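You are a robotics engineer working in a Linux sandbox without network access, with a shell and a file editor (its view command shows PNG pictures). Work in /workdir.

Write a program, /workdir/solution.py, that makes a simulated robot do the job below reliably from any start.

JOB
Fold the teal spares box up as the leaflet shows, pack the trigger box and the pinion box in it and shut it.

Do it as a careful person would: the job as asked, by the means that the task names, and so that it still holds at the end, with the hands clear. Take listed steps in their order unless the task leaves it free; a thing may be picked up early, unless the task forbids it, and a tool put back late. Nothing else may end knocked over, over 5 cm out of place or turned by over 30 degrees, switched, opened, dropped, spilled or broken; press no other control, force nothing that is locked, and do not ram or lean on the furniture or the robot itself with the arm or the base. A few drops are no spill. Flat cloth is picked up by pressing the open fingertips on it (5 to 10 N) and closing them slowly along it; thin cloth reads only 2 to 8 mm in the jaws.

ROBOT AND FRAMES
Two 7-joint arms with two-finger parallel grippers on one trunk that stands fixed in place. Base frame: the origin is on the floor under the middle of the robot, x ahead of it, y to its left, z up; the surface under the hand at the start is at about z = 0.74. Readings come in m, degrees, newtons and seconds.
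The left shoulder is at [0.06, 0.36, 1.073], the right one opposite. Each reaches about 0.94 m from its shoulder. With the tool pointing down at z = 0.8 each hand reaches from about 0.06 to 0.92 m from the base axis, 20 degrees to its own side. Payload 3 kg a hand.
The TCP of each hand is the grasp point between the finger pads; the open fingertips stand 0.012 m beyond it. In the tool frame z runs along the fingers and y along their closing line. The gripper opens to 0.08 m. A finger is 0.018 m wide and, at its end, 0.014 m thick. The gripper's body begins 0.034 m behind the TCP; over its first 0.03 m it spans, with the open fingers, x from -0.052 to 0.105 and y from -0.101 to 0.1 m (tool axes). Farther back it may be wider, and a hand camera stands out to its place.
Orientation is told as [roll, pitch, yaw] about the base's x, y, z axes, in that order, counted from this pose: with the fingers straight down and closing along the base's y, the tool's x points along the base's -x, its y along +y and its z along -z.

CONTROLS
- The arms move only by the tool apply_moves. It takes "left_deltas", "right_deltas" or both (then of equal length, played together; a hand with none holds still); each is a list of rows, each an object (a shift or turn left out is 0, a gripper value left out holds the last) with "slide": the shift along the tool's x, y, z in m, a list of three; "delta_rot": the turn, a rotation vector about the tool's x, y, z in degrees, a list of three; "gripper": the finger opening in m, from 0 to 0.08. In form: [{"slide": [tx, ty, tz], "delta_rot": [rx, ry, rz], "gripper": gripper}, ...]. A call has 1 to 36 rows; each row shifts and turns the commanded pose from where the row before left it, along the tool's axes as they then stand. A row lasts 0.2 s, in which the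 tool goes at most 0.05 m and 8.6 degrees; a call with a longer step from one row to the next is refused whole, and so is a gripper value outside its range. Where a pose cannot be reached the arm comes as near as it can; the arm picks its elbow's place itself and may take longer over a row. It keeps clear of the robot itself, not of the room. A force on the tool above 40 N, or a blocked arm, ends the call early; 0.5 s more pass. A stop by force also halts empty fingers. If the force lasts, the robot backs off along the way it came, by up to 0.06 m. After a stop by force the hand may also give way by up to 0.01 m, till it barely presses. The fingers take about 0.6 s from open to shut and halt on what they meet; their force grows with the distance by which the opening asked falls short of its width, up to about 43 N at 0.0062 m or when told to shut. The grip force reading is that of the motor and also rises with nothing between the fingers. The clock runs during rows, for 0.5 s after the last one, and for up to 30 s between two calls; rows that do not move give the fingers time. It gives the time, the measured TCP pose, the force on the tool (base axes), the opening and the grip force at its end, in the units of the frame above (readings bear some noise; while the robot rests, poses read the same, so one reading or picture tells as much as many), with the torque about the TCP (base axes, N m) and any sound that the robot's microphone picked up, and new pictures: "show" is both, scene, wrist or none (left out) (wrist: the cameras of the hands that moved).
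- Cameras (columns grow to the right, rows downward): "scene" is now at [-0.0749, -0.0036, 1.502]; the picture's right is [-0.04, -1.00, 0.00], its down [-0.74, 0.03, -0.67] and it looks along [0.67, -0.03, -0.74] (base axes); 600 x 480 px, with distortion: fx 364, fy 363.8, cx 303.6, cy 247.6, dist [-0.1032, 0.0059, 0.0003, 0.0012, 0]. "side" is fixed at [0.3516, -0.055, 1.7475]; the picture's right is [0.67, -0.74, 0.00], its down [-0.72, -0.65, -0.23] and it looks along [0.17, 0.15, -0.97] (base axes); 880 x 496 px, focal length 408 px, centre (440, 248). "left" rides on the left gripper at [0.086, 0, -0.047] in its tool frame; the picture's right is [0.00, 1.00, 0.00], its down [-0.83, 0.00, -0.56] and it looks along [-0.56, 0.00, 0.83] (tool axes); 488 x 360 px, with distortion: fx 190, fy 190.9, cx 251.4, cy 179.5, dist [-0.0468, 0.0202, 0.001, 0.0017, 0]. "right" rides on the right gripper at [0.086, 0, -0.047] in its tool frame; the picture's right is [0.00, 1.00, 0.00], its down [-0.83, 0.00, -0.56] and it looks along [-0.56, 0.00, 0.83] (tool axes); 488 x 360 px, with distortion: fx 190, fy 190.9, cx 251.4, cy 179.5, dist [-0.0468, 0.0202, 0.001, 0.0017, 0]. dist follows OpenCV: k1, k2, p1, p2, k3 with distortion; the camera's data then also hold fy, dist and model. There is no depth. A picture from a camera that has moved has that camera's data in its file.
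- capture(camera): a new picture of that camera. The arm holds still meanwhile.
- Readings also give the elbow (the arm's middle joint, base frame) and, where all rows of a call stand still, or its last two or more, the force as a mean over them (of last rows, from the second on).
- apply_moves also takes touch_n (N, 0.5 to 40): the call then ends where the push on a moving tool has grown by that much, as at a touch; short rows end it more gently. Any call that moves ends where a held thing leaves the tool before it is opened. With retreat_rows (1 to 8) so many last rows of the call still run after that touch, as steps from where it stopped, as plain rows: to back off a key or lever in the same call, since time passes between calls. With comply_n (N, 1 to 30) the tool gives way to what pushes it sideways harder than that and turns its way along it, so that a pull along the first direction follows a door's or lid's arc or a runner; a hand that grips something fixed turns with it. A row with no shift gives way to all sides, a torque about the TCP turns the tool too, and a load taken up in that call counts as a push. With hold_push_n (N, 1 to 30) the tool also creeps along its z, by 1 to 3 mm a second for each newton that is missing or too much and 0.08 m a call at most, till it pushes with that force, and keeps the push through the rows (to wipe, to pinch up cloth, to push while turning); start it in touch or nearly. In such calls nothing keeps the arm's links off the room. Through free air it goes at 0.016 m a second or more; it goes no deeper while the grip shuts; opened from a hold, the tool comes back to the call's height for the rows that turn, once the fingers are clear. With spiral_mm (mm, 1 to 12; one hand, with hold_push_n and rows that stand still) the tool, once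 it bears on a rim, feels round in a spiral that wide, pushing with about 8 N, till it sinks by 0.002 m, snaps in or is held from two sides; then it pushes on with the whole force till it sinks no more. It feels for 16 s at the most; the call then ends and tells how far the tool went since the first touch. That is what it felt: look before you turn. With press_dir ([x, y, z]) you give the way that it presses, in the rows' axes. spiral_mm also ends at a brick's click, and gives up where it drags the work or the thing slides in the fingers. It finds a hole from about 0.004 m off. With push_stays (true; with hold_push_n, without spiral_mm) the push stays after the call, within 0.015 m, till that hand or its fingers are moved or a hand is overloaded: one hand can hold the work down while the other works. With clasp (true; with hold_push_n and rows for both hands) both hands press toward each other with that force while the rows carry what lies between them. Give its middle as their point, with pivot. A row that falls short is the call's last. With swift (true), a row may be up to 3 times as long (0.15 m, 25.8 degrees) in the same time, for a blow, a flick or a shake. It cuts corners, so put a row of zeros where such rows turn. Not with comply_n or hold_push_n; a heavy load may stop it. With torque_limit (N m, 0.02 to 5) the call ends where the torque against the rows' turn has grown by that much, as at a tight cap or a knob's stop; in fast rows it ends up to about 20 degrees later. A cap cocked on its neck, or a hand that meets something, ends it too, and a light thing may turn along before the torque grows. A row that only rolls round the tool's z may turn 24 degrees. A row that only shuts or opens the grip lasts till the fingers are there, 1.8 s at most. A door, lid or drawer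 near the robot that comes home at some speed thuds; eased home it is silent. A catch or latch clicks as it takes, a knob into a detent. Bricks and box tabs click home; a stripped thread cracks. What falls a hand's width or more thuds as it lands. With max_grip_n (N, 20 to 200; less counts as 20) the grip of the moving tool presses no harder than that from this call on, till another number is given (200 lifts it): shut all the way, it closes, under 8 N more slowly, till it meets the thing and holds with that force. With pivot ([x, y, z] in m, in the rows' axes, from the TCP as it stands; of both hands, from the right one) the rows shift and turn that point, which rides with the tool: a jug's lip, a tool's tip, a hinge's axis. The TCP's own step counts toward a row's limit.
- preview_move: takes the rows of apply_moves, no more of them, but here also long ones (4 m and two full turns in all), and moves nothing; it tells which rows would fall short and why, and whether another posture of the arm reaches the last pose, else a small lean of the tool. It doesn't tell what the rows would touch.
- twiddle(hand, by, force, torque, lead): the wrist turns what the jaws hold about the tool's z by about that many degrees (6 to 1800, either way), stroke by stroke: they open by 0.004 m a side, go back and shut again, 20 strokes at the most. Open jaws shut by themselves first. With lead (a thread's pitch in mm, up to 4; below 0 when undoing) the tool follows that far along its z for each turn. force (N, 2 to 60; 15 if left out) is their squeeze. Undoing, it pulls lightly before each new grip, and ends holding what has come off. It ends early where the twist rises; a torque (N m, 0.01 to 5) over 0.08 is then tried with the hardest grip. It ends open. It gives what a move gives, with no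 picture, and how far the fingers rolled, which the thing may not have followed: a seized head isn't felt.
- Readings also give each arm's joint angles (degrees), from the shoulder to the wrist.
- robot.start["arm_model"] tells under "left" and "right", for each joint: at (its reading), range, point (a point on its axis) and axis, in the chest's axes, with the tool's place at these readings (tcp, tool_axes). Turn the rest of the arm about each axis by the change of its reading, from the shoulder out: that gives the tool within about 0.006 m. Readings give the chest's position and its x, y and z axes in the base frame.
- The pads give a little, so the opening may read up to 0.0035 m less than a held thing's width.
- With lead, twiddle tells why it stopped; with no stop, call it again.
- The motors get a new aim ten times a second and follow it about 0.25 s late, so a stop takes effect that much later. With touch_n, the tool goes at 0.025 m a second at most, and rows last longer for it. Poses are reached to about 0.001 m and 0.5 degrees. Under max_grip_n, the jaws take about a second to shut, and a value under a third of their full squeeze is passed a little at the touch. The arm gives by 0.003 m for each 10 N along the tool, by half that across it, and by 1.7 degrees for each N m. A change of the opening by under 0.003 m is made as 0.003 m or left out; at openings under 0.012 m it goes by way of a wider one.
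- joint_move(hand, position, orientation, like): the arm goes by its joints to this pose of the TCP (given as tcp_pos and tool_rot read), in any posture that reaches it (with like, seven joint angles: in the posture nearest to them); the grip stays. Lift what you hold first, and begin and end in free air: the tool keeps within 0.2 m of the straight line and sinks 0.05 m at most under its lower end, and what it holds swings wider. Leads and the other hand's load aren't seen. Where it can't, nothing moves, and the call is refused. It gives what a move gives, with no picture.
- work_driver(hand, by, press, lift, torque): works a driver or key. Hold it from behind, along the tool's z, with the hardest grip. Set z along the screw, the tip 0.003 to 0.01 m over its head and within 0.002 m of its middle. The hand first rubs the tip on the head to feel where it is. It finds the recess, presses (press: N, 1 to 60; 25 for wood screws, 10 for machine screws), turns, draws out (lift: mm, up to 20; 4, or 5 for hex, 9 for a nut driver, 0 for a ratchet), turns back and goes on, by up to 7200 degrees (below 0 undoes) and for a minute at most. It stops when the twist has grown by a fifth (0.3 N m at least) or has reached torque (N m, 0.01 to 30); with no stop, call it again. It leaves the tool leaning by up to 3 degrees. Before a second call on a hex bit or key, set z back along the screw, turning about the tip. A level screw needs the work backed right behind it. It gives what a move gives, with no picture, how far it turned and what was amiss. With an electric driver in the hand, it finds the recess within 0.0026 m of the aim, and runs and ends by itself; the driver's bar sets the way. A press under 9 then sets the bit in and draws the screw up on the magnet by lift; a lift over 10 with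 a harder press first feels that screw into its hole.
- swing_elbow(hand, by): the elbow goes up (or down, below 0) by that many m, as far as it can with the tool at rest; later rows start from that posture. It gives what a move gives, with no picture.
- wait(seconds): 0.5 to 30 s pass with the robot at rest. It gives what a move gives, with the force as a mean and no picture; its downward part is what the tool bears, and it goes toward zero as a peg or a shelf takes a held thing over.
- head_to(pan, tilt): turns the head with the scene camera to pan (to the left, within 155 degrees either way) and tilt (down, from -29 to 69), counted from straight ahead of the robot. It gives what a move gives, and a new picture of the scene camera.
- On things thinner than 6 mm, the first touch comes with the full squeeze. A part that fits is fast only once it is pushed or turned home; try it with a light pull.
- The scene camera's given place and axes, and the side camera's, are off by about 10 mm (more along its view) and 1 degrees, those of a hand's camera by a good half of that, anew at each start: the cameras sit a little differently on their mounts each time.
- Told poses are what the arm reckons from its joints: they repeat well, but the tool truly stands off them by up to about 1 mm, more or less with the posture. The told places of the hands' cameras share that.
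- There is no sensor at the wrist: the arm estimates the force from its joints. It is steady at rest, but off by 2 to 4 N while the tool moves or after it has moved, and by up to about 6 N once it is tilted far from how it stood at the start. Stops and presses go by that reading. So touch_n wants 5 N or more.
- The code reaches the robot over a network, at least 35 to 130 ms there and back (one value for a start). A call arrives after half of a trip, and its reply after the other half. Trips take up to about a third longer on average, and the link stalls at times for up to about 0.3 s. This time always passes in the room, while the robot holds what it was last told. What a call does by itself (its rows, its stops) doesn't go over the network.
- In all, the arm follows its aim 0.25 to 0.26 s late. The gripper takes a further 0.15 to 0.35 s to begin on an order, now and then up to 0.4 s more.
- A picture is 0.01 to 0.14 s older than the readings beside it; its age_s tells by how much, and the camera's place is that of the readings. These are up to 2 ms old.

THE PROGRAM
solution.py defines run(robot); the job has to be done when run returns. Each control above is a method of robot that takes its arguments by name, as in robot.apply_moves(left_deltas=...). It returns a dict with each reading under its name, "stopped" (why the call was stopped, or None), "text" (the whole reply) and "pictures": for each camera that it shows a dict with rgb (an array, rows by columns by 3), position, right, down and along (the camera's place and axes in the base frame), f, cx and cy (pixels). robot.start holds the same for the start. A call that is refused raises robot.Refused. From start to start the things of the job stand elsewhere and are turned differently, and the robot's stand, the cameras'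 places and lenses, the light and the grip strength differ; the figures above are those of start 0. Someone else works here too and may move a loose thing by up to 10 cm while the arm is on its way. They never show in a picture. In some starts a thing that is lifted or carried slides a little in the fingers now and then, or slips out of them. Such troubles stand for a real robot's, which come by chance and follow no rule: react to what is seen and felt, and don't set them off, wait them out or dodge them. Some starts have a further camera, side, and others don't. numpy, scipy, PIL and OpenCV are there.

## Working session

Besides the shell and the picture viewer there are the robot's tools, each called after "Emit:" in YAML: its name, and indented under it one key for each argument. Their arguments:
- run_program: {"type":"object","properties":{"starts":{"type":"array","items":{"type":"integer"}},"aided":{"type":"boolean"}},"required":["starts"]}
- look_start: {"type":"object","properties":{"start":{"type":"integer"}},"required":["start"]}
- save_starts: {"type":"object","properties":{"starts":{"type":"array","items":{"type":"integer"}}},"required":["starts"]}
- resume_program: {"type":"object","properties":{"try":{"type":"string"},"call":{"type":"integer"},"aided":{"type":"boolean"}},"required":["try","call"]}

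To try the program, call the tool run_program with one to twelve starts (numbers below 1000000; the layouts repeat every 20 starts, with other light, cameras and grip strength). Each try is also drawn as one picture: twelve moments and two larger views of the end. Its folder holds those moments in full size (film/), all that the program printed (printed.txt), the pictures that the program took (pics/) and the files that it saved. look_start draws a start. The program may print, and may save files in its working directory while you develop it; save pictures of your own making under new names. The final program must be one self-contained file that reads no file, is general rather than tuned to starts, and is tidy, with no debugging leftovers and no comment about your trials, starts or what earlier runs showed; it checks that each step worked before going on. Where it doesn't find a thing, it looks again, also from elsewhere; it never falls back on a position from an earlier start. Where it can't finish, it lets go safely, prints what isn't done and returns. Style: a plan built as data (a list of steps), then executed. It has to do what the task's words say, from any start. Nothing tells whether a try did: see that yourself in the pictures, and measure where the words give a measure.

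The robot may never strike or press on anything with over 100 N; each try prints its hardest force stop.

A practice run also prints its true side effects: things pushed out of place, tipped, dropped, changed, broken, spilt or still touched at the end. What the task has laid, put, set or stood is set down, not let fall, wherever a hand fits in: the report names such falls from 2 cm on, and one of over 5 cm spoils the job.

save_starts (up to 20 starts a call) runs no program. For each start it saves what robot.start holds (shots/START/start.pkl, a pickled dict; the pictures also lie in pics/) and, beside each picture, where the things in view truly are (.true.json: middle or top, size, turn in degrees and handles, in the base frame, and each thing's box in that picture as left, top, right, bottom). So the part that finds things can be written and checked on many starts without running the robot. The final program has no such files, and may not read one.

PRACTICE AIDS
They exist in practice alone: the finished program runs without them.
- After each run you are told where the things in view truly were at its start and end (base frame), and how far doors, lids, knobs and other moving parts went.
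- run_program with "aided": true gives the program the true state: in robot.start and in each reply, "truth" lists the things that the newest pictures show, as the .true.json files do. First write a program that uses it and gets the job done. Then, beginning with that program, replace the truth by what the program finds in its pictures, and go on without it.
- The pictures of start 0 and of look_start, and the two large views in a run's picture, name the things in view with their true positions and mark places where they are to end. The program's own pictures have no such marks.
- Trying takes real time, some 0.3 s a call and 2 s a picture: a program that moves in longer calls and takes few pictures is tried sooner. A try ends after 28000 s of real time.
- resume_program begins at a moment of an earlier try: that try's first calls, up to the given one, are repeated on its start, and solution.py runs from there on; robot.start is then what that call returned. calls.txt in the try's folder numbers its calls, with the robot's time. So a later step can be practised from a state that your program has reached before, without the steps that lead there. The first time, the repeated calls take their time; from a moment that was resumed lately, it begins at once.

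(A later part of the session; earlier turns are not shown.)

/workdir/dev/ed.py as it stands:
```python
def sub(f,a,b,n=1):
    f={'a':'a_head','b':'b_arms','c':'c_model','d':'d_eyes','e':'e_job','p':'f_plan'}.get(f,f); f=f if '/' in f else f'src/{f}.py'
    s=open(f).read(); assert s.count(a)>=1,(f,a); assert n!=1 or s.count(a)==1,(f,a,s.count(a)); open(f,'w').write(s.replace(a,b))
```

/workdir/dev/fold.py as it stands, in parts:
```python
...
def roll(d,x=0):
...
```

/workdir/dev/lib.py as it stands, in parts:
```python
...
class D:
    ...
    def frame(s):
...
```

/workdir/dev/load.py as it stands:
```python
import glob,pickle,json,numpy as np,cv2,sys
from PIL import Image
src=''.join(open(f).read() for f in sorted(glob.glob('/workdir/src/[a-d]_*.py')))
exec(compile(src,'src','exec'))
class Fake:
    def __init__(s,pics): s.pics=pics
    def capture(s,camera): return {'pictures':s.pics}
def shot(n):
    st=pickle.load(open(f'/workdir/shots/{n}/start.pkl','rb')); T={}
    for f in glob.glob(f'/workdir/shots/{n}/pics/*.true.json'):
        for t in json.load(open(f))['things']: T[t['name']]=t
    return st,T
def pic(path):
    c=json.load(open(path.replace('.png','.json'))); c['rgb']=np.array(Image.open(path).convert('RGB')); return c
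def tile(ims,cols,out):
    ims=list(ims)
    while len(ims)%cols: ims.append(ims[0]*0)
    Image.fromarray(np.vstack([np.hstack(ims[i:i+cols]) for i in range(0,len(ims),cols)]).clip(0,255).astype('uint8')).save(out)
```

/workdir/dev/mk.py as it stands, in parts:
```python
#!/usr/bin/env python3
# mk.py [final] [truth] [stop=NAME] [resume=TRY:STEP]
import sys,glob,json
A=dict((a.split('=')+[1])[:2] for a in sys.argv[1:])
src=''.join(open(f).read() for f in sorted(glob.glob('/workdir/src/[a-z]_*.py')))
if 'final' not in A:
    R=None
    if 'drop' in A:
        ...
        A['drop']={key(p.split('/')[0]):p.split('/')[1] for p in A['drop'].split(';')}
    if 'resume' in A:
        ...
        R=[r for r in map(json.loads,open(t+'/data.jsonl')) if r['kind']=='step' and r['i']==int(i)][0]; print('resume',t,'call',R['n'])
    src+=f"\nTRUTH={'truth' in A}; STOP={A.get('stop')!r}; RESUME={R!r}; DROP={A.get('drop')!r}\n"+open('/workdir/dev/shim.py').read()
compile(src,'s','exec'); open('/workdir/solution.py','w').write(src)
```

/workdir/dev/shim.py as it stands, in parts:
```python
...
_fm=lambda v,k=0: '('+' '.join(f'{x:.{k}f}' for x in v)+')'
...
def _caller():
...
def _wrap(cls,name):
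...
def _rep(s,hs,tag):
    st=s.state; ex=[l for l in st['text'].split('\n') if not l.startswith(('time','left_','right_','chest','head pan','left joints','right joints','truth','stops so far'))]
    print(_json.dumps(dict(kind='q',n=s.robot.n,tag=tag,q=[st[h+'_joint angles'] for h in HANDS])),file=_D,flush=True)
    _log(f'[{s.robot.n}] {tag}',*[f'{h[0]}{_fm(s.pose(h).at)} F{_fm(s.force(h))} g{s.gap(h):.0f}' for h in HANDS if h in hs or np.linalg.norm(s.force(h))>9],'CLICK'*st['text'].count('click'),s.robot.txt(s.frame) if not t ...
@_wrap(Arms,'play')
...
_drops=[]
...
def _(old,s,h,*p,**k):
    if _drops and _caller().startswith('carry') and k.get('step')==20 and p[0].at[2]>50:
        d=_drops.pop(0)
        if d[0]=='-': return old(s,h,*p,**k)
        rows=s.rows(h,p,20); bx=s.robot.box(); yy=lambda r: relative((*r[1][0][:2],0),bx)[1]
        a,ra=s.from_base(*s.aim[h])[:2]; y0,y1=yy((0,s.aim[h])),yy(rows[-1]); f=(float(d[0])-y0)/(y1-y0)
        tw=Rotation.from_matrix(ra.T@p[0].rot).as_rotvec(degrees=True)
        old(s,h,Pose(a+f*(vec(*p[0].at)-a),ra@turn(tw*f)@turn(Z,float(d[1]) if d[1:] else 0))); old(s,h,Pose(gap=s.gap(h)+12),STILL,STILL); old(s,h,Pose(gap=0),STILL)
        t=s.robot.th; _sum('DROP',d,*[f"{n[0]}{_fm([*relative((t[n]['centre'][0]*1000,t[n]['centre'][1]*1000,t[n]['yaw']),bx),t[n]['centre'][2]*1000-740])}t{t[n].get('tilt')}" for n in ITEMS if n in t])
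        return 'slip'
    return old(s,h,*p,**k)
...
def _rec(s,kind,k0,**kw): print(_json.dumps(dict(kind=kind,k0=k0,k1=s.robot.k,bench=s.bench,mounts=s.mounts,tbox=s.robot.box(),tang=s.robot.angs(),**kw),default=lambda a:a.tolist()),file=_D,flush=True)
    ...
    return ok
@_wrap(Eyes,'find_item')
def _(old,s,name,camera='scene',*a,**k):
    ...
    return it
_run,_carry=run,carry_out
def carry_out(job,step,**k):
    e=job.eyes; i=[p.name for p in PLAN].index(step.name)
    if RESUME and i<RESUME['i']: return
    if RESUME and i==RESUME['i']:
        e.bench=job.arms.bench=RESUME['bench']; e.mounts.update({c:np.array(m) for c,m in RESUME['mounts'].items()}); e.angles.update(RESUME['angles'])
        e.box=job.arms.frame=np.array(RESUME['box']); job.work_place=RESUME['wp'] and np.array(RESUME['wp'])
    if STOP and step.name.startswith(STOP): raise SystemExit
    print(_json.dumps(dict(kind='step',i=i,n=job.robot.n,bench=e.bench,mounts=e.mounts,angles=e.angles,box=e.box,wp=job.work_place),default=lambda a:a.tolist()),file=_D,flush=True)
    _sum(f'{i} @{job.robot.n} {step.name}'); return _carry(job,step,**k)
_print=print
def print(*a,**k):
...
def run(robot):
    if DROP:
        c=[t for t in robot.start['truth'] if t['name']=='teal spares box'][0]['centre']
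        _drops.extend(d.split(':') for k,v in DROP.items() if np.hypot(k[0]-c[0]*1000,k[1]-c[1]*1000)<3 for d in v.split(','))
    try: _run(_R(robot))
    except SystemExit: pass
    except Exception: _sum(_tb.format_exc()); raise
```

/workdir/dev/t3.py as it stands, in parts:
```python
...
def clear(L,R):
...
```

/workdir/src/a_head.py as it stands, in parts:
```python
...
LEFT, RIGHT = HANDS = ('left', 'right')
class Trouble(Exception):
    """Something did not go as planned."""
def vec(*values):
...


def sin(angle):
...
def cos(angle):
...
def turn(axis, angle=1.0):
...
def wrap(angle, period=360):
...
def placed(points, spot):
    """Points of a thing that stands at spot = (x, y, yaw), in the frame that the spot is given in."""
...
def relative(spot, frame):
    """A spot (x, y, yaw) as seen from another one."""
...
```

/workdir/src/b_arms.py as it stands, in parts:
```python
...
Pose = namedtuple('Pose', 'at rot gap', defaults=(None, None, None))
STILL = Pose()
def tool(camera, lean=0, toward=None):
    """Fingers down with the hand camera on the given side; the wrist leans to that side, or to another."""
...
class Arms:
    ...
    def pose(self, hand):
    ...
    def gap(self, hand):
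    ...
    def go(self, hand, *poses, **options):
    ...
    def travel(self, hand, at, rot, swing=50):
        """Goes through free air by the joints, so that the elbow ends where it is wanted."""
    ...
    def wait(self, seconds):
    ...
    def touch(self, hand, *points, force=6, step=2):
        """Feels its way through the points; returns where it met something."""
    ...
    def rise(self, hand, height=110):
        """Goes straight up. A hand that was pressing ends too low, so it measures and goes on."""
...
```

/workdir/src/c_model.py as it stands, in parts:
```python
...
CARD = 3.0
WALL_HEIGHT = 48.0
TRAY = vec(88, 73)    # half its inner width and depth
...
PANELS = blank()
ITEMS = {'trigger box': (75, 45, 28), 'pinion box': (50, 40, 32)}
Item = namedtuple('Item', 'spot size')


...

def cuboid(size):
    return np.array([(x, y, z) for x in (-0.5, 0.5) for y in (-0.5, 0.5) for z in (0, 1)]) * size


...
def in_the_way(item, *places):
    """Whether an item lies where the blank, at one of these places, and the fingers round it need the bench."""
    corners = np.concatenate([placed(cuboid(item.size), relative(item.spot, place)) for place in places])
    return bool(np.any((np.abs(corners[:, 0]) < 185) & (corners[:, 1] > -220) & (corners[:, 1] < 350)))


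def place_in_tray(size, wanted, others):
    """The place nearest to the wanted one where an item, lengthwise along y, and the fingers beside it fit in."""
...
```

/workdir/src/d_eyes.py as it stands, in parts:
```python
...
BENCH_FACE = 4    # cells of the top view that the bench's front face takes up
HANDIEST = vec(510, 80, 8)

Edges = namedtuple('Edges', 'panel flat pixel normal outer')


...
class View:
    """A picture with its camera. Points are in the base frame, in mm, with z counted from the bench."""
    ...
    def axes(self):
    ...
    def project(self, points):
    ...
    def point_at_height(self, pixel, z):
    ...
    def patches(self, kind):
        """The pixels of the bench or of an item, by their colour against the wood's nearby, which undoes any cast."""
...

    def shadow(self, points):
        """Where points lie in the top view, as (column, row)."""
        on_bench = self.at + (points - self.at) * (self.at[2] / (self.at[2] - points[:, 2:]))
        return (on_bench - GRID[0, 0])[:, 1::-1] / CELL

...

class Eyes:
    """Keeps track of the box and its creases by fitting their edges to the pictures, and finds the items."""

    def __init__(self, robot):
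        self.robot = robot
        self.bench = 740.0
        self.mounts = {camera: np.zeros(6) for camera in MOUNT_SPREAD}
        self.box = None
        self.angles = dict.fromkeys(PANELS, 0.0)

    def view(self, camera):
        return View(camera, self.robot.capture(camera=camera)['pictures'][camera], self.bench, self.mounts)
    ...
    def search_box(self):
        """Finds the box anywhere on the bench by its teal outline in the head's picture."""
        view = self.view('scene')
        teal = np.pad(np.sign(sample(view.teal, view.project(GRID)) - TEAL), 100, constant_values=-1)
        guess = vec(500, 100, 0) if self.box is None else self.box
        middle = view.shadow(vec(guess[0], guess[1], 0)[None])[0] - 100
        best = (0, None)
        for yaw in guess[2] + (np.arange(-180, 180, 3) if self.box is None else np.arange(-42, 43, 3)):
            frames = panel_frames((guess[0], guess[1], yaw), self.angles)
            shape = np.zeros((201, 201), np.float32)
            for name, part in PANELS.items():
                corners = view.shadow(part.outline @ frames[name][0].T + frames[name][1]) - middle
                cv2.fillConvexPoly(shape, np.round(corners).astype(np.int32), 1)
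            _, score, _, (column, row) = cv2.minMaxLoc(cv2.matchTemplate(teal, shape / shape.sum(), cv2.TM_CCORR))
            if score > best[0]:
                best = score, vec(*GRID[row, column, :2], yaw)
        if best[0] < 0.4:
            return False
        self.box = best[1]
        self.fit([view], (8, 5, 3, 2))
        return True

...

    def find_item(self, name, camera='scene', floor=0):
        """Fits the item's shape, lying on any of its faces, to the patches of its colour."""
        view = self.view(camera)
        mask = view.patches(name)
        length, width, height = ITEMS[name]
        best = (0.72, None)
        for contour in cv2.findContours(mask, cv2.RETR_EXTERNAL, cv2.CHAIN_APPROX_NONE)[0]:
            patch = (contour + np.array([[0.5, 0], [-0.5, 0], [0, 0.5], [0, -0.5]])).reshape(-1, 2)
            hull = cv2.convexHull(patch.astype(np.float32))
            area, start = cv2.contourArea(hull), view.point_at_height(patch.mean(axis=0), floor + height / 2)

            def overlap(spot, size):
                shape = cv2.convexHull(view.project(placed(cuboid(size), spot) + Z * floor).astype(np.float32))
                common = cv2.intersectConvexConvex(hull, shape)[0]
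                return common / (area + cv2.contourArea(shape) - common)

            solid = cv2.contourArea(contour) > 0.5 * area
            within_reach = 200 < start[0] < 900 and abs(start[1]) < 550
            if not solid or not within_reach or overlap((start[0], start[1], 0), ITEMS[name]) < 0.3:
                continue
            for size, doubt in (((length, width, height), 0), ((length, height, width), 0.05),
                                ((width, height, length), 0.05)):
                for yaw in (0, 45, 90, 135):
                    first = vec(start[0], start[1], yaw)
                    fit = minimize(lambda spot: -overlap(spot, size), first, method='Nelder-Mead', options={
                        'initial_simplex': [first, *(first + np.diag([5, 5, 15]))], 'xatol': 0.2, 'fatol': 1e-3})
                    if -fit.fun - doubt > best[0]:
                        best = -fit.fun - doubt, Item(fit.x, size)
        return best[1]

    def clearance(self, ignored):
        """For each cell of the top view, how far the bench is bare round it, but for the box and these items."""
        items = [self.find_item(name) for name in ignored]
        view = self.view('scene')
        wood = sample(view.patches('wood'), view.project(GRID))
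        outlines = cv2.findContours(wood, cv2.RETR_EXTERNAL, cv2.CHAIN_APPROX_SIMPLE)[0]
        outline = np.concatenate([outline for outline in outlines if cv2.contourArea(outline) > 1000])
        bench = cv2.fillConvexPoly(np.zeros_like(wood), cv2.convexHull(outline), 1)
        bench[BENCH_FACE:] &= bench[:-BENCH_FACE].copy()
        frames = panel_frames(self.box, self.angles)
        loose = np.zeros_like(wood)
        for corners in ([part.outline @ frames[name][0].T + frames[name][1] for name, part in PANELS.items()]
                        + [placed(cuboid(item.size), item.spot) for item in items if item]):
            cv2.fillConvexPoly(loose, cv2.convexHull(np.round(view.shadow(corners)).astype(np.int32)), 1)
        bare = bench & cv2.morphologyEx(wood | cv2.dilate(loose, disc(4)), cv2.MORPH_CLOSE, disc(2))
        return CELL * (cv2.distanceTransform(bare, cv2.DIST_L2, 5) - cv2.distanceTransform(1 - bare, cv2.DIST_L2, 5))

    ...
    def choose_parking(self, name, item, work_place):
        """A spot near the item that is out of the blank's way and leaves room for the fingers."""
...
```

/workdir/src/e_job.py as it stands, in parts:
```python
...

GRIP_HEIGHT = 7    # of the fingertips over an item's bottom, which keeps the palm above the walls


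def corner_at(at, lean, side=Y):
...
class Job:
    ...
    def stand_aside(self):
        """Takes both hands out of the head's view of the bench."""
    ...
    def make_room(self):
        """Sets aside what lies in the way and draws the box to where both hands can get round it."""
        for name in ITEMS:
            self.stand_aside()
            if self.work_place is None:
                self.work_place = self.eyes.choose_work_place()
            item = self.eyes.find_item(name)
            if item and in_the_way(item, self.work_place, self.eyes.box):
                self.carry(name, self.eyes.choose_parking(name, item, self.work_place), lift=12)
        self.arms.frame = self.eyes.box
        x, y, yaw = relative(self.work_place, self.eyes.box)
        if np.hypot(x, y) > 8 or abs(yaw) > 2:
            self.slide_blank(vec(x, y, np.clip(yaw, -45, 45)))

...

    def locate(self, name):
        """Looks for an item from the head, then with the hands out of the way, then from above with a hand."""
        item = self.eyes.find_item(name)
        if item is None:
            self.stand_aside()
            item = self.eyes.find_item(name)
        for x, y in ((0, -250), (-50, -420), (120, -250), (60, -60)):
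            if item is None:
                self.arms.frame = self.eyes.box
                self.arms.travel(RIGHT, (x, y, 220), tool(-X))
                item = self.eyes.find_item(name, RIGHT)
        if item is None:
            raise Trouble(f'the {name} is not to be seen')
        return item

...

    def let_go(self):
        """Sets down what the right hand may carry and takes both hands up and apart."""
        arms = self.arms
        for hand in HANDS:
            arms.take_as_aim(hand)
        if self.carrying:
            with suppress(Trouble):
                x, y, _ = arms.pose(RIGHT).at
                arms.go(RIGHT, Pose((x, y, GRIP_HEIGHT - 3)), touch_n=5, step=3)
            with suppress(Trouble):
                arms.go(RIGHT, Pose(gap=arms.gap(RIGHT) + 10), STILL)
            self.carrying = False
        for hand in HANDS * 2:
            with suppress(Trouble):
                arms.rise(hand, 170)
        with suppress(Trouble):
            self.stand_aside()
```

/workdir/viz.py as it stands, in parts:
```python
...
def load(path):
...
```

```bash
cd /workdir && cp -r src /tmp/src_072 && mkdir -p old && cp -r src old/src_072 && python3 - <<'E'
exec(open('dev/ed.py').read())
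s=open('src/d_eyes.py').read()
a=s.index("    def find_item("); b=s.index("    def clearance(")
s=s[:a]+'''    def find_item(self, name, views=None):
        """The item as its shape best fits patches of its colour in these views, or else in one from the head."""
        views = views or [self.view('scene')]
        outlines = [view.outlines(name) for view in views]
        fits = []
        for outline in outlines[0] if all(outlines) else ():
            at = views[0].point_at_height(2 * WAYS @ outline / len(outline), 22)
            nearest = [min(found, key=lambda other: np.abs(other - view.outline(at[None])).sum())
                       for view, found in zip(views, outlines)]
            width = np.mean(outline + np.roll(outline, len(outline) // 2)) * views[0].scale(at)
            if 200 < at[0] < 900 and abs(at[1]) < 550 and 0.8 < width / np.mean(ITEMS[name]) < 2.2:
                fits += fit_item(ITEMS[name], at, views, nearest)
        misfit, item = min(fits, key=lambda fit: fit[0], default=(np.inf, None))
        return item if misfit < MISFIT else None

'''+s[b:]
s=s.replace('''    def shadow(self, points):''','''    def outline(self, points):
        return (self.project(points) @ WAYS).max(axis=0)

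    def outlines(self, name):
        """The solid patches of an item's colour, each told by how far it reaches along the WAYS."""
        contours = cv2.findContours(self.patches(name), cv2.RETR_EXTERNAL, cv2.CHAIN_APPROX_NONE)[0]
        return [(contour[:, 0] @ WAYS).max(axis=0) + 0.5 for contour in contours
                if cv2.contourArea(contour) > max(0.5 * cv2.contourArea(cv2.convexHull(contour)), 60)]

    def scale(self, point):
        """The size of a pixel at a point."""
        return (point - self.at) @ self.axes[:, 2] / self.focal[0]

    def shadow(self, points):''')
s=s.replace('''class Eyes:''','''def fit_item(size, at, views, outlines):
    """Fits of a cuboid near a point to its outlines, each with its misfit. Lying flat is the likeliest pose."""
    def misses(values, size, pitch):
        points = corners(Item(values[:3], size, *values[3:]))
        return np.r_[np.concatenate([(view.outline(points) - outline) * view.scale(at)
                                     for view, outline in zip(views, outlines)]),
                     points[:, 2].min() - CARD / 2, (values[3] - pitch) / 4]

    length, width, height = size
    fits = []
    for size, pitch, yaw in product((size, (width, length, height)), (0, -45, 45, 90), (0, 60, 120)):
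        fit = least_squares(misses, [at[0], at[1], yaw, pitch, at[2]], args=(size, pitch), loss='soft_l1',
                            x_scale=(1, 1, 3, 3, 1), ftol=1e-3, max_nfev=25)
        doubt = 0.3 * (pitch != 0) + 0.05 * (size[0] != length)
        fits.append((fit.cost / len(fit.fun) + doubt, Item(fit.x[:3], size, wrap(fit.x[3], 180), fit.x[4])))
    return fits


class Eyes:''')
s=s.replace("HANDIEST = vec(510, 80, 8)\n","HANDIEST = vec(510, 80, 8)\nWAYS = np.array([cos(np.arange(0, 360, 15)), sin(np.arange(0, 360, 15))])\nMISFIT = 99\n")
s=s.replace("[placed(cuboid(item.size), item.spot) for item in items if item]","[corners(item) for item in items if item]").replace("for corners in ([part","for points in ([part").replace("np.round(view.shadow(corners)).astype(np.int32)), 1)\n        bare","np.round(view.shadow(points)).astype(np.int32)), 1)\n        bare")
s=s.replace("""                corners = view.shadow(part.outline @ frames[name][0].T + frames[name][1]) - middle
                cv2.fillConvexPoly(shape, np.round(corners).astype(np.int32), 1)""","""                outline = view.shadow(part.outline @ frames[name][0].T + frames[name][1]) - middle
                cv2.fillConvexPoly(shape, np.round(outline).astype(np.int32), 1)""")
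open('src/d_eyes.py','w').write(s)
sub('c',"Item = namedtuple('Item', 'spot size')\n","Item = namedtuple('Item', 'spot size pitch z')    # tipped by `pitch` about its second axis, with its middle at z\n")
sub('c','''def cuboid(size):
    return np.array([(x, y, z) for x in (-0.5, 0.5) for y in (-0.5, 0.5) for z in (0, 1)]) * size
''','''def corners(item, frame=(0, 0, 0)):
    points = np.array(list(product((-0.5, 0.5), repeat=3))) * item.size
    return placed(points @ turn(Y, item.pitch).T + Z * item.z, relative(item.spot, frame))
''')
sub('c','''    corners = np.concatenate([placed(cuboid(item.size), relative(item.spot, place)) for place in places])
    return bool(np.any((np.abs(corners[:, 0]) < 185) & (corners[:, 1] > -220) & (corners[:, 1] < 350)))''','''    x, y, _ = np.concatenate([corners(item, place) for place in places]).T
    return bool(np.any((np.abs(x) < 185) & (y > -220) & (y < 350)))''')
E
cat > dev/t8.py <<'E'
# item fits on recorded looks: t8.py MODE RUNGLOB...
exec(open('dev/load.py').read())
import time
np.set_printoptions(precision=0,suppress=True,linewidth=200)
def looks(d):
    R=[r for r in map(json.loads,open(d+'/data.jsonl')) if r['kind']=='item' and r['true']]
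    fs=sorted(f for f in glob.glob(d+'/pics/*.png') if not f.split('/')[-1].startswith('000_'))
    for r in R: r['d']=d; r['files']=r.get('files') or fs[r['k0']:r['k1']]
    return R
def views(r): return [View(f.split('_')[-1][:-4],pic(f),r['bench'],{c:np.array(m) for c,m in r['mounts'].items()}) for f in r['files']]
_fit=fit_item; last=[]
def fit_item(*a):
    f=_fit(*a); last.append(min(x[0] for x in f)); return f
def test(r,vs):
    last.clear(); t0=time.time(); it=Eyes(None).find_item(r['name'],vs); t=r['true']; c=vec(*t['centre'])*1000-Z*r['bench']
    if it is None: return None,f"{r['d'][5:]} {r['name'][0]} {[f.split('/')[-1][:-4] for f in r['files']]} None {c}"
    yaw=it.spot[2]+(90 if it.size!=ITEMS[r['name']] else 0); e=relative((*it.spot[:2],yaw),(*c[:2],t['yaw'])); e[2]=wrap(e[2],180)
    return (*e,it.pitch,it.z-c[2],min(last),t['tilt'],sorted(last+[99])[1],time.time()-t0),f"{r['d'][5:]} {r['name'][0]} {[f.split('/')[-1][:-4] for f in r['files']]} e{e} p{it.pitch:.0f}/{t['tilt']} z{it.z:.0f}/{c[2]:.0f} {it.size} m{np.round(sorted(last),1).tolist()}"
if __name__=='__main__':
    R=[r for g in sys.argv[2:] for d in sorted(glob.glob(f'runs/{g}*')) for r in looks(d)]
    seen=set(); res={}
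    for r in R:
        key=(r['d'],r['name'],r['camera'],tuple(r['true']['centre']))
        if key in seen or r['camera']!=sys.argv[1]: continue
        seen.add(key); v,txt=test(r,views(r)); res.setdefault(r['name'],[]).append(v)
        if v is None or np.hypot(*v[:2])>(9 if sys.argv[1]=='scene' else 5) or abs(abs(v[3])-v[6])>15 or v[5]>2: print(txt)
    for n,v in res.items():
        v=np.array([x for x in v if x]); print(n,len(v),'med',np.round(np.median(abs(v),0),1).tolist(),'max',np.round(abs(v).max(0),1).tolist())
E
time python3 dev/t8.py scene 071 072 074
```

```text
071_start0 p ['038_scene'] e[ -3.  -7. -10.] p28/0 z25/16 (40, 50, 32) m[1.0, 2.5]
071_start10 p ['038_scene'] e[ 4. -5.  8.] p-69/0 z25/16 (40, 50, 32) m[1.4]
071_start11 p ['038_scene'] e[-3.  7. 10.] p61/0 z26/16 (40, 50, 32) m[1.5]
071_start12 p ['038_scene'] e[-7. -3. 13.] p22/0 z26/15 (50, 40, 32) m[1.1, 2.2, 6.0]
071_start12 p ['079_scene'] e[ -8.   3. -13.] p25/0 z26/15 (50, 40, 32) m[0.8, 2.3, 6.0]
071_start12 p ['464_scene'] e[ -7.   2. -11.] p24/0 z26/15 (50, 40, 32) m[0.7, 6.0]
071_start13 p ['038_scene'] e[-6.  1. -8.] p23/0 z26/16 (50, 40, 32) m[0.9]
071_start13 p ['077_scene'] e[-6.  0. -9.] p21/0 z25/16 (50, 40, 32) m[0.8]
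071_start13 p ['096_scene'] e[ -5.   0. -10.] p18/0 z24/16 (50, 40, 32) m[0.8]
071_start13 p ['115_scene'] e[ -6.   0. -10.] p22/0 z25/16 (50, 40, 32) m[0.9]
071_start2 p ['038_scene'] e[-8. -2.  1.] p30/0 z28/15 (50, 40, 32) m[1.3]
071_start2 p ['099_scene'] e[ -5.   3. -11.] p29/0 z27/15 (50, 40, 32) m[0.8]
072_start13 p ['038_scene'] e[-6.  1. -8.] p21/0 z25/16 (50, 40, 32) m[0.7]
072_start13 p ['079_scene'] e[ -8.   1. -10.] p21/0 z25/16 (50, 40, 32) m[1.0]
072_start14 p ['038_scene'] e[ 2. -6.  4.] p30/0 z25/16 (40, 50, 32) m[1.1]
072_start16 p ['038_scene'] e[ -5.   6. -18.] p28/0 z27/15 (50, 40, 32) m[1.3, 1.9]
072_start16 p ['065_scene'] e[ -6.   6. -85.] p-83/0 z28/15 (50, 40, 32) m[1.3]
072_start16 p ['107_scene'] e[ -6.   5. -12.] p29/0 z27/15 (50, 40, 32) m[1.1]
072_start18 p ['038_scene'] e[  3.   7. -14.] p37/0 z26/15 (40, 50, 32) m[1.2, 3.9]
072_start18 p ['098_scene'] e[ -8.   5. -11.] p30/0 z28/15 (50, 40, 32) m[0.8, 4.0]
072_start19 p ['038_scene'] e[ 3.  5. 13.] p-20/0 z25/16 (50, 40, 32) m[1.4, 2.7]
072_start19 p ['080_scene'] e[ -9.   1. -10.] p26/0 z27/16 (50, 40, 32) m[0.6, 1.9]
072_start21 p ['038_scene'] e[  1. -10.   0.] p33/0 z26/16 (40, 50, 32) m[1.1, 2.4]
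072_start21 p ['081_scene'] e[ 10.  -3. -13.] p23/0 z26/16 (50, 40, 32) m[0.8, 2.9, 3.4]
072_start8 p ['038_scene'] e[-5.  0.  3.] p24/0 z26/16 (50, 40, 32) m[1.0, 3.9]
074_start22 t ['037_scene'] e[ 1. -4. -0.] p19/0 z21/14 (45, 75, 28) m[1.0]
074_start22 p ['038_scene'] e[-10.  -2.   2.] p32/0 z28/16 (50, 40, 32) m[1.4]
074_start22 p ['099_scene'] e[-10.   2. -11.] p30/0 z28/16 (50, 40, 32) m[0.9]
074_start23 p ['039_scene'] e[ -3.   7. -88.] p23/0 z26/15 (50, 40, 32) m[1.1, 2.7]
074_start23 t ['430_scene'] e[  6. -12. -18.] p88/39 z24/38 (45, 75, 28) m[1.4]
074_start24 p ['038_scene'] e[ -5.   2. -11.] p20/0 z25/16 (50, 40, 32) m[0.9, 3.9]
074_start24 p ['099_scene'] e[-3. -1. -7.] p17/0 z24/16 (50, 40, 32) m[0.7, 3.9]
074_start24 t ['461_scene'] e[ -1. -18. -88.] p90/90 z23/37 (45, 75, 28) m[1.2]
074_start25 p ['038_scene'] e[ 2.  6. 87.] p28/0 z27/16 (50, 40, 32) m[1.1]
074_start25 t ['458_scene'] e[ 3. 15. -4.] p90/90 z27/40 (75, 45, 28) m[2.2]
074_start25 t ['473_scene'] e[ 1.  9. -5.] p90/90 z35/40 (75, 45, 28) m[2.1]
074_start25 t ['488_scene'] e[ 1. 15. -5.] p89/90 z26/40 (75, 45, 28) m[2.7]
074_start26 p ['079_scene'] e[ -7.   3. -13.] p24/0 z26/16 (50, 40, 32) m[0.7]
trigger box 37 med [2.7, 2.3, 2.5, 8.6, 6.4, 0.5, 0.0, 99.0, 0.3] max [6.9, 18.1, 87.7, 90.0, 14.1, 2.7, 90.0, 99.0, 0.3]
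pinion box 33 med [5.8, 2.8, 10.3, 25.1, 10.3, 1.0, 0.0, 99.0, 0.3] max [10.2, 9.6, 88.2, 83.1, 12.7, 1.5, 0.0, 99.0, 0.7]
real	0m25.611s
user	0m24.788s
sys	0m0.595s
```

```bash
cd /workdir && time python3 dev/t8.py right 071 072 074 | cut -c1-150
```

```text
071_start0 t ['410_right'] e[ 8. -2. -0.] p0/0 z10/17 (75, 45, 28) m[0.4]
071_start0 p ['414_right'] e[-5. -0.  0.] p-0/0 z11/16 (50, 40, 32) m[0.3]
071_start0 p ['429_right'] e[-5. -2. -2.] p-4/0 z13/19 (50, 40, 32) m[0.5, 6.0]
071_start10 t ['423_right'] e[-7.  2.  1.] p0/0 z10/17 (75, 45, 28) m[0.4]
071_start10 p ['442_right'] e[-1.  1.  3.] p44/0 z30/19 (50, 40, 32) m[0.8, 6.2]
071_start11 t ['426_right'] e[-8.  2.  0.] p0/0 z9/17 (75, 45, 28) m[0.4]
071_start11 p ['430_right'] e[ 5.  1. -1.] p-0/0 z10/16 (50, 40, 32) m[0.3]
071_start12 t ['427_right'] None [ 499. -118.   13.]
071_start12 t ['446_right'] e[-8.  2.  0.] p0/0 z10/16 (75, 45, 28) m[0.3]
071_start12 p ['463_right'] None [ 591. -155.   15.]
071_start2 t ['441_right'] e[-7.  2.  1.] p-0/0 z8/16 (75, 45, 28) m[0.4]
071_start2 p ['462_right'] e[ 4.  3. -2.] p-2/0 z12/18 (50, 40, 32) m[0.6]
072_start13 t ['426_right'] e[-7.  2. -1.] p0/0 z11/17 (75, 45, 28) m[0.3]
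072_start13 p ['445_right'] e[4. 1. 2.] p45/0 z30/19 (50, 40, 32) m[0.7]
072_start14 t ['427_right'] e[-6.  1.  1.] p0/0 z9/17 (75, 45, 28) m[0.3]
072_start16 p ['048_right'] e[ 5.  0. -1.] p-0/0 z11/15 (50, 40, 32) m[0.3]
072_start16 t ['449_right'] e[-8.  3. -0.] p0/0 z10/16 (75, 45, 28) m[0.4]
072_start16 p ['455_right'] e[ 5.  0. -1.] p0/0 z10/15 (50, 40, 32) m[0.4, 5.7]
072_start16 p ['470_right'] e[ 7.  1. -2.] p-4/0 z11/18 (50, 40, 32) m[0.5]
072_start18 p ['067_right'] e[ 8. -1.  1.] p-0/0 z8/15 (50, 40, 32) m[0.6]
072_start18 t ['440_right'] e[-10.   2.   1.] p0/0 z9/16 (75, 45, 28) m[0.4]
072_start18 p ['459_right'] e[ 4. -0.  3.] p45/0 z29/18 (50, 40, 32) m[0.7]
072_start19 p ['048_right'] e[ 5.  0. -0.] p-0/0 z10/16 (50, 40, 32) m[0.4]
072_start19 t ['426_right'] e[ 7. -2.  1.] p0/0 z11/17 (75, 45, 28) m[0.3]
072_start19 p ['445_right'] e[ 3. -1. -0.] p46/0 z30/19 (50, 40, 32) m[0.6, 6.1]
072_start21 t ['425_right'] e[-8.  1.  1.] p0/0 z9/17 (75, 45, 28) m[0.4]
072_start21 p ['429_right'] e[-5. -0.  2.] p-0/0 z11/16 (50, 40, 32) m[0.3, 2.9]
072_start21 p ['444_right'] e[-2. -1.  3.] p46/0 z30/19 (50, 40, 32) m[0.7]
072_start8 t ['423_right'] e[ 8. -2. -0.] p0/0 z9/17 (75, 45, 28) m[0.4]
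072_start8 p ['442_right'] e[ 2. -0.  5.] p42/0 z30/19 (50, 40, 32) m[0.7, 6.2]
074_start22 t ['446_right'] e[ -1. -14.  52.] p-79/0 z42/14 (75, 45, 28) m[4.1]
074_start23 t ['429_right'] e[-0.  2.  3.] p-56/39 z37/38 (75, 45, 28) m[2.7]
074_start24 t ['460_right'] e[ 4. -4. 15.] p-82/90 z21/37 (75, 45, 28) m[3.1]
074_start26 p ['048_right'] e[ 5.  2. -0.] p0/0 z13/16 (50, 40, 32) m[0.3, 5.0]
trigger box 48 med [2.3, 1.0, 0.3, 0.0, 2.5, 0.3, 0.0, 99.0, 0.3] max [9.5, 13.9, 52.3, 87.1, 28.0, 4.1, 90.0, 99.0, 0.6]
pinion box 35 med [4.2, 0.8, 0.8, 0.0, 5.2, 0.4, 0.0, 99.0, 0.3] max [8.1, 2.6, 4.7, 46.2, 11.4, 0.8, 0.0, 99.0, 0.7]
real	0m29.070s
user	0m28.529s
sys	0m0.400s
```

```bash
cd /workdir && cat > dev/t9.py <<'E'
__name__='x'; exec(open('dev/t8.py').read())
sel=[a.split(':') for a in sys.argv[1:]]; ims=[]
for d,f in sel:
    r=[r for r in looks('runs/'+d) if any(f in x for x in r['files'])][0]
    for v in views(r):
        t=r['true']; c=vec(*t['centre'])*1000-Z*r['bench']; m=v.patches(r['name'])
        u=np.round(v.project(c)).astype(int); K=4 if v.camera!='scene' else 8; H=180//K
        im=cv2.resize(np.clip(v.rgb*1.4,0,255).astype('uint8'),None,fx=K,fy=K,interpolation=cv2.INTER_NEAREST)
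        cv2.drawContours(im,cv2.findContours(cv2.resize(m,None,fx=K,fy=K,interpolation=cv2.INTER_NEAREST),cv2.RETR_EXTERNAL,cv2.CHAIN_APPROX_NONE)[0],-1,(255,255,0))
        if not t['tilt']:
            P=v.project(corners(Item(vec(*c[:2],t['yaw']),ITEMS[r['name']],0,c[2])))
            cv2.polylines(im,[cv2.convexHull(np.round((P+.5)*K-.5).astype(np.int32))],True,(255,0,255))
        im=np.pad(im,((200,200),(200,200),(0,0))); ims.append(im[u[1]*K+20:u[1]*K+380,u[0]*K+20:u[0]*K+380])
tile(ims,4,'pics/t.png')
E
python3 dev/t9.py 071_start0:410_r 071_start0:414_r 071_start10:442_r 072_start13:445_r 074_start22:446_r 074_start23:429_r 074_start24:460_r 071_start2:038_s
```

```text
(no output)
```

View /workdir/pics/t.png

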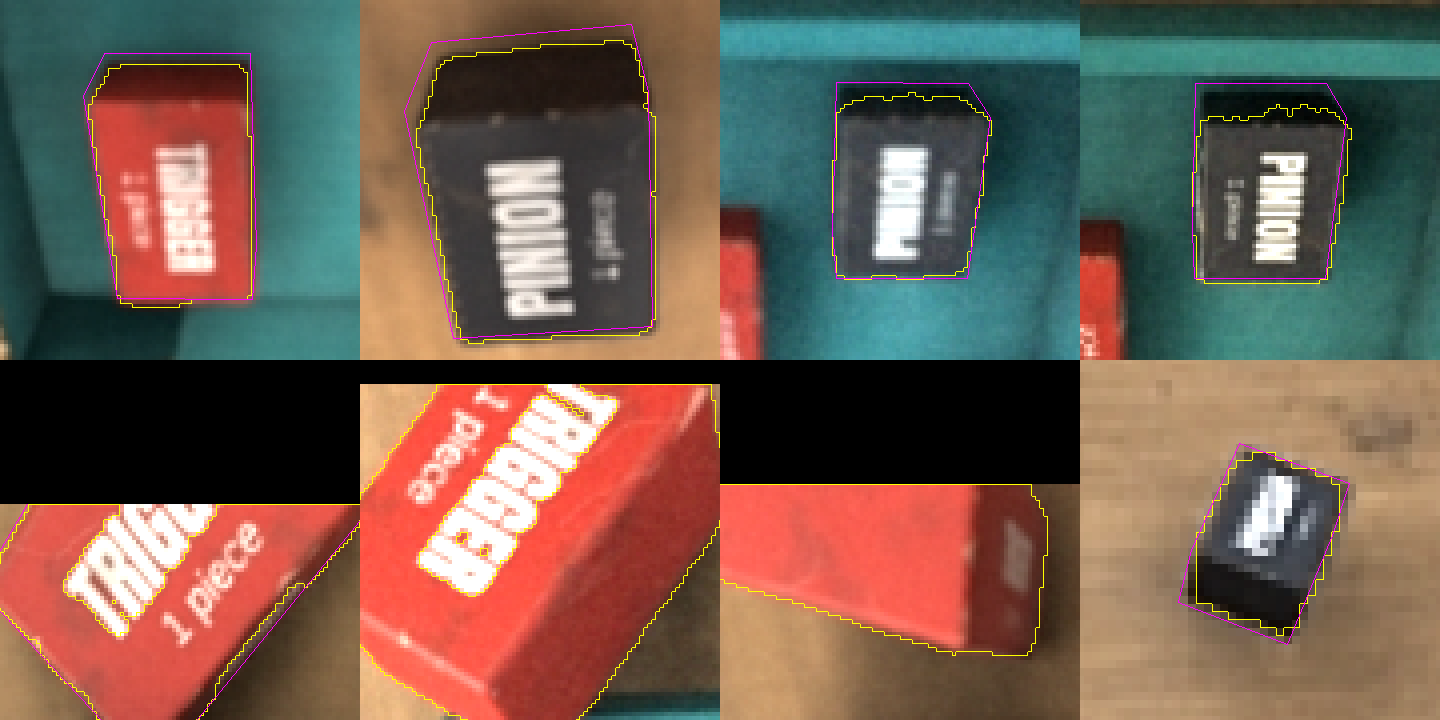

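```bash
cd /workdir && python3 - <<'E'
exec(open('dev/ed.py').read())
s=open('src/d_eyes.py').read()
a=s.index("def fit_item("); b=s.index("class Eyes:")
s=s[:a]+'''def fit_item(size, pitch, at, views, outlines):
    """Fits a cuboid that rests near a point, flat or tipped by about `pitch`; returns its misfit and the item."""
    def item(values):
        return Item(values[:3], size, values[3] if pitch else 0, values[4])

    def misses(values):
        points = corners(item(values))
        seen = [(view.outline(points) - outline) * view.scale(at) for view, outline in zip(views, outlines)]
        return np.r_[np.arcsinh(np.concatenate(seen) / 2), 4 * np.arcsinh((points[:, 2].min() - CARD / 2) / 2),
                     (values[3] - pitch) / 30]

    fit = min((least_squares(misses, [at[0], at[1], yaw, pitch, at[2]], x_scale=(1, 1, 3, 3, 1), ftol=1e-3, max_nfev=25)
               for yaw in (0, 45, 90, 135)), key=lambda fit: fit.cost)
    return np.sqrt(np.mean(fit.fun ** 2)) + TIPPED_DOUBT * bool(pitch), item(fit.x)


'''+s[b:]
s=s.replace("MISFIT = 99\n","MISFIT = 99\nTIPPED_DOUBT = 0.15\n")
s=s.replace("def find_item(self, name, views=None):","def find_item(self, name, views=None):").replace('''        fits = []
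        for outline in outlines[0]''','''        length, width, height = size = ITEMS[name]
        poses = [(size, 0), *product((size, (width, length, height)), (-45, 45, 90) if name in self.fallen else ())]
        fits = []
        for outline in outlines[0]''').replace('''            width = np.mean(outline + np.roll(outline, len(outline) // 2)) * views[0].scale(at)
            if 200 < at[0] < 900 and abs(at[1]) < 550 and 0.8 < width / np.mean(ITEMS[name]) < 2.2:
                fits += fit_item(ITEMS[name], at, views, nearest)
''','''            breadth = 2 * outline.mean() * views[0].scale(at)
            if 200 < at[0] < 900 and abs(at[1]) < 550 and 0.8 < breadth / np.mean(size) < 2.6:
                fits += [fit_item(*pose, at, views, nearest) for pose in poses]
''').replace("        self.angles = dict.fromkeys(PANELS, 0.0)\n","        self.angles = dict.fromkeys(PANELS, 0.0)\n        self.fallen = set()    # items that may no longer lie flat\n").replace("max(axis=0) + 0.5 for","max(axis=0) + 1 for")
open('src/d_eyes.py','w').write(s)
sub('dev/t8.py',"last.append(min(x[0] for x in f))","last.append(f[0])")
sub('dev/t8.py',"it=Eyes(None).find_item(r['name'],vs)","e=Eyes(None); e.fallen|=set(ITEMS) if r['true']['tilt'] or 'F' in sys.argv else set(); it=e.find_item(r['name'],vs)")
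sub('dev/t8.py',"or v[5]>2","or v[5]>.95")
sub('dev/t8.py',"np.round(sorted(last),1).tolist()","np.round(sorted(last),2).tolist()[:3]")
sub('dev/t8.py',"np.round(np.median(abs(v),0),1).tolist(),'max',np.round(abs(v).max(0),1).tolist())","np.round(np.median(abs(v),0),2).tolist(),'max',np.round(abs(v).max(0),2).tolist(),'second',v[v[:,6]==0,7].min())")
E
python3 dev/t8.py scene 068 069 071 072 074 | cut -c1-170; python3 dev/t8.py right 068 069 071 072 074 | cut -c1-170
```

```text
069_start1 p ['038_scene'] e[ 0. -3.  6.] p0/0 z17/16 (50, 40, 32) m[0.99, 1.6]
069_start2 p ['038_scene'] e[-0. -0. -7.] p0/0 z17/15 (50, 40, 32) m[1.0]
069_start6 p ['038_scene'] e[-1. -1. 13.] p0/0 z17/16 (50, 40, 32) m[0.97]
072_start21 p ['038_scene'] e[ 1. -2.  7.] p0/0 z17/16 (50, 40, 32) m[1.03, 1.58]
074_start22 p ['038_scene'] e[-3. -2. -0.] p0/0 z17/16 (50, 40, 32) m[0.96]
074_start23 t ['430_scene'] e[  5. -10. -26.] p47/39 z27/38 (45, 75, 28) m[0.68, 0.69, 0.75]
074_start24 t ['461_scene'] e[ -2. -15.  89.] p98/90 z26/37 (45, 75, 28) m[0.45, 0.54, 0.55]
074_start25 t ['488_scene'] e[ 1.  3. -9.] p91/90 z39/40 (75, 45, 28) m[1.08, 1.12, 1.13]
trigger box 54 med [1.11, 1.38, 1.21, 0.0, 1.89, 0.47, 0.0, 99.0, 0.05] max [4.92, 14.82, 88.63, 97.51, 10.99, 1.08, 90.0, 99.0, 0.34] second 99.0
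pinion box 49 med [0.78, 1.43, 1.82, 0.0, 1.86, 0.79, 0.0, 1.8, 0.07] max [3.81, 3.43, 12.56, 0.0, 2.85, 1.03, 0.0, 99.0, 0.13] second 1.3456415947582188
068_start17 t ['458_right'] e[ 6. -1. -1.] p0/0 z15/16 (75, 45, 28) m[0.56]
068_start17 p ['477_right'] e[  6.   2. -87.] p0/0 z17/18 (50, 40, 32) m[0.87]
068_start3 t ['415_right'] None [ 740. -210.   14.]
068_start3 t ['434_right'] e[ 5. -2. -0.] p0/0 z15/17 (75, 45, 28) m[0.45]
069_start7 p ['464_right'] e[-5. -2. -3.] p0/0 z17/18 (50, 40, 32) m[0.73, 2.06]
071_start12 t ['427_right'] None [ 499. -118.   13.]
071_start12 p ['463_right'] e[ 38. 387.  89.] p0/0 z17/15 (50, 40, 32) m[2.15]
072_start13 p ['445_right'] e[ 6.  2. -4.] p0/0 z17/19 (50, 40, 32) m[0.81]
072_start16 t ['449_right'] e[-5.  2. -1.] p0/0 z15/16 (75, 45, 28) m[0.41]
072_start18 t ['440_right'] e[-5.  1.  1.] p0/0 z15/16 (75, 45, 28) m[0.46]
072_start18 p ['459_right'] e[ 5.  2. -3.] p0/0 z17/18 (50, 40, 32) m[0.93]
072_start19 p ['445_right'] e[  6.   2. -87.] p0/0 z17/19 (50, 40, 32) m[0.96, 2.12]
072_start8 p ['442_right'] e[ 5.  2. -2.] p0/0 z17/19 (50, 40, 32) m[0.79, 2.12]
074_start22 t ['446_right'] e[ -9. -17. -42.] p0/0 z15/14 (75, 45, 28) m[1.64]
074_start23 t ['429_right'] e[-1.  3.  3.] p-56/39 z40/38 (75, 45, 28) m[1.33, 1.36, 1.57]
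074_start24 t ['460_right'] e[ 6.  2. 21.] p97/90 z40/37 (75, 45, 28) m[1.48, 1.5, 1.66]
trigger box 69 med [0.92, 0.86, 0.31, 0.0, 1.59, 0.4, 0.0, 99.0, 0.04] max [9.09, 17.18, 42.04, 97.04, 3.61, 1.64, 90.0, 99.0, 0.3] second 1.352709692014636
pinion box 57 med [1.51, 1.05, 1.01, 0.0, 1.54, 0.55, 0.0, 99.0, 0.05] max [37.51, 387.46, 89.22, 0.0, 2.27, 2.15, 0.0, 99.0, 0.09] second 1.5062270701861022
```

```bash
cd /workdir && python3 - <<'E'
exec(open('dev/ed.py').read())
sub('d',"MISFIT = 99\nTIPPED_DOUBT = 0.15\n","MISFIT = 1.25          # beyond which a patch is not the item\nTIPPED_DOUBT = 0.15    # added to the misfit of a pose that is not flat\n")
s=open('src/e_job.py').read()
a=s.index("    def locate("); b=s.index("    def let_go(")
s=s[:a]+'''    def examine(self, name, x, y):
        """Looks down at a place on the bench from two sides and finds the item there."""
        arms, eyes = self.arms, self.eyes
        arms.frame = vec(x, y, eyes.box[2])
        arms.travel(RIGHT, (0, 0, 140), tool(-Y))
        first = eyes.view(RIGHT)
        arms.go(RIGHT, Pose(rot=tool(-X), gap=80))
        return eyes.find_item(name, [eyes.view(RIGHT), first])

    def locate(self, name):
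        """Looks for an item from the head, then with the hands out of the way, then from above with a hand."""
        for station in (None, 'aside', (0, -250), (-50, -420), (120, -250), (0, -60)):
            if station == 'aside':
                self.stand_aside()
            if isinstance(station, tuple):
                item = self.examine(name, *placed((*station, 0), self.eyes.box)[:2])
            else:
                item = self.eyes.find_item(name)
            item = item and self.examine(name, *item.spot[:2])
            if item:
                return item
        raise Trouble(f'the {name} is not to be seen')

    def carry(self, name, item, spot, lift, floor=0):
        """Takes an item across its width and sets it down at a spot; one that is tipped is turned back on the way."""
        arms, width = self.arms, item.size[1]
        arms.frame = vec(*item.spot[:2], 45 + wrap(item.spot[2] - 45, 180))
        swing = np.clip(item.pitch / 2, -25, 25) * cos(arms.frame[2] - item.spot[2])
        taking, giving = tool(-X, swing, X), tool(-X, -swing, X)
        grip = vec(0, 0, item.z if item.pitch else GRIP_HEIGHT)

        def bring(*poses, step):
            while arms.go(RIGHT, *poses, step=step) == 'slip' and arms.gap(RIGHT) > width - 7:
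                arms.wait(1)
                poses = poses[-1:]
            if abs(arms.gap(RIGHT) + 1.5 - width) > 5:
                self.carrying = arms.gap(RIGHT) > width
                raise Trouble(f'the {name} is not in the jaws')

        arms.travel(RIGHT, grip - 130 * taking[:, 2], taking)
        arms.go(RIGHT, Pose(grip - 48 * taking[:, 2], gap=width + 22))
        if arms.go(RIGHT, Pose(grip), touch_n=7, step=4):
            raise Trouble(f'the fingers met something on their way down to the {name}')
        self.carrying = True
        bring(Pose(gap=0), STILL, step=15)
        self.eyes.fallen.add(name)
        bring(Pose(grip + Z * lift), step=15)
        arms.frame = spot
        x, _, z = arms.pose(RIGHT).at
        bring(Pose((np.clip(x, -170, 0), 0, z), giving), step=20)
        bring(Pose((0, 0, z)), step=20)
        bring(Pose(grip + Z * min(lift, floor + 15)), step=10)
        arms.touch(RIGHT, (0, 0, floor + 1.5), force=5, step=1.5)
        arms.go(RIGHT, Pose(gap=width + 8), STILL)
        self.carrying = False
        if not item.pitch:
            self.eyes.fallen.remove(name)
        arms.rise(RIGHT, 150)

    def set_aside(self, name, item, lift):
        self.stand_aside()
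        spot = self.eyes.choose_parking(name, item, self.work_place)
        self.carry(name, self.locate(name), spot, lift)

    def pack(self, name, wanted):
        item = self.locate(name)
        if item.pitch:
            self.set_aside(name, item, OVER_WALL)
            item = self.locate(name)
        if item.pitch:
            raise Trouble(f'the {name} does not lie flat')
        box, at = self.eyes.box, place_in_tray(item.size, wanted, self.contents.values())
        self.carry(name, item, vec(*placed((*at, 0), box)[:2], box[2] + 90), OVER_WALL, CARD)

    def packed(self, name, wanted):
        """Whether the item lies flat in the tray and leaves room for what is still to come."""
        box = self.eyes.box
        item = self.examine(name, *placed((0, -10, 0), box)[:2])
        if item is None or item.pitch or np.any(np.abs(corners(item, box))[:, :2] > TRAY + 6):
            return False
        contents = {**self.contents, name: item._replace(spot=relative(item.spot, box))}
        if all(place_in_tray(ITEMS[other], wanted, contents.values()) for other in ITEMS.keys() - contents):
            self.contents = contents
        return name in self.contents

'''+s[b:]
s=s.replace("self.carry(name, self.eyes.choose_parking(name, item, self.work_place), lift=12)","self.set_aside(name, item, lift=12)")
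s=s.replace("which keeps the palm above the walls\n","which keeps the palm above the walls\nOVER_WALL = WALL_HEIGHT + 17\n")
open('src/e_job.py','w').write(s)
s=open('dev/shim.py').read()
a=s.index("@_wrap(Eyes,'find_item')"); b=s.index("_run,_carry=")
s=s[:a]+'''@_wrap(Eyes,'view')
def _(old,s,c):
    v=old(s,c); v.n=s.robot.n; return v
@_wrap(Eyes,'find_item')
def _(old,s,name,views=None):
    views=views or [s.view('scene')]; it=old(s,name,views); t=s.robot.th.get(name); cam=views[0].camera
    _rec(s,'item',s.robot.k-len(views),name=name,camera=cam,true=t,fallen=name in s.fallen,box=s.box,angles=s.angles)
    ts=vec(t['centre'][0]*1000,t['centre'][1]*1000,t['yaw']) if t else vec(0,0,0)
    bad=it is None or (t and (np.hypot(*(it.spot-ts)[:2])>(9 if cam=='scene' else 4) or it.pitch or t['tilt']%180))
    (_sum if bad else _log)('  item',name[0],cam,None if it is None else f"{_fm([*(it.spot-ts)[:2],wrap(it.spot[2]-ts[2],180)],1)} w{it.size[1]} p{it.pitch:.0f} z{it.z:.0f}",'true',_fm(relative(ts,s.box)),t and f"t{t['tilt']} z{t['centre'][2]*1000-s.bench:.0f}")
    return it
'''+s[b:]
s=s.replace("_caller().startswith('carry') and k.get('step')==20 and p[0].at[2]>50","_caller().startswith('carry') and k.get('step')==20 and p[0].at[2]>50 and p[0].rot is None and abs(relative(s.frame,s.robot.box())[1])<60")
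s=s.replace("tw=Rotation.from_matrix(ra.T@p[0].rot).as_rotvec(degrees=True)","tw=np.zeros(3)")
s=s.replace("startswith(('carry','approach'))","startswith(('carry','bring'))").replace("_caller().startswith('carry')","_caller().startswith('bring')")
s=s.replace("return _carry(job,step,**k)","return _carry(job,step,**({'attempts':12} if DROP and step.name.startswith('pack') else k))")
s=s.replace("""        c=[t for t in robot.start['truth'] if t['name']=='teal spares box'][0]['centre']
        _drops.extend(d.split(':') for k,v in DROP.items() if np.hypot""","""        c=[t for t in robot.start['truth'] if t['name']=='teal spares box'][0]['centre'] if not RESUME else (0,0)
        _drops.extend(d.split(':') for k,v in DROP.items() if RESUME or np.hypot""")
open('dev/shim.py','w').write(s)
E
grep -n "def tool" -A5 src/b_arms.py; python3 dev/mk.py resume=072_start13:17 drop="13/-50,-110,-72,-90,-,-100,-85,-70,-55,-40" stop="shut"
```

```text
12:def tool(camera, lean=0, toward=None):
13-    """Fingers down with the hand camera on the given side; the wrist leans to that side, or to another."""
14-    upright = np.stack([camera, np.cross(-Z, camera), -Z], axis=1)
15-    return turn(np.cross(Z, camera if toward is None else toward), lean) @ upright
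16-
17-
resume /workdir/runs/072_start13 call 366
```

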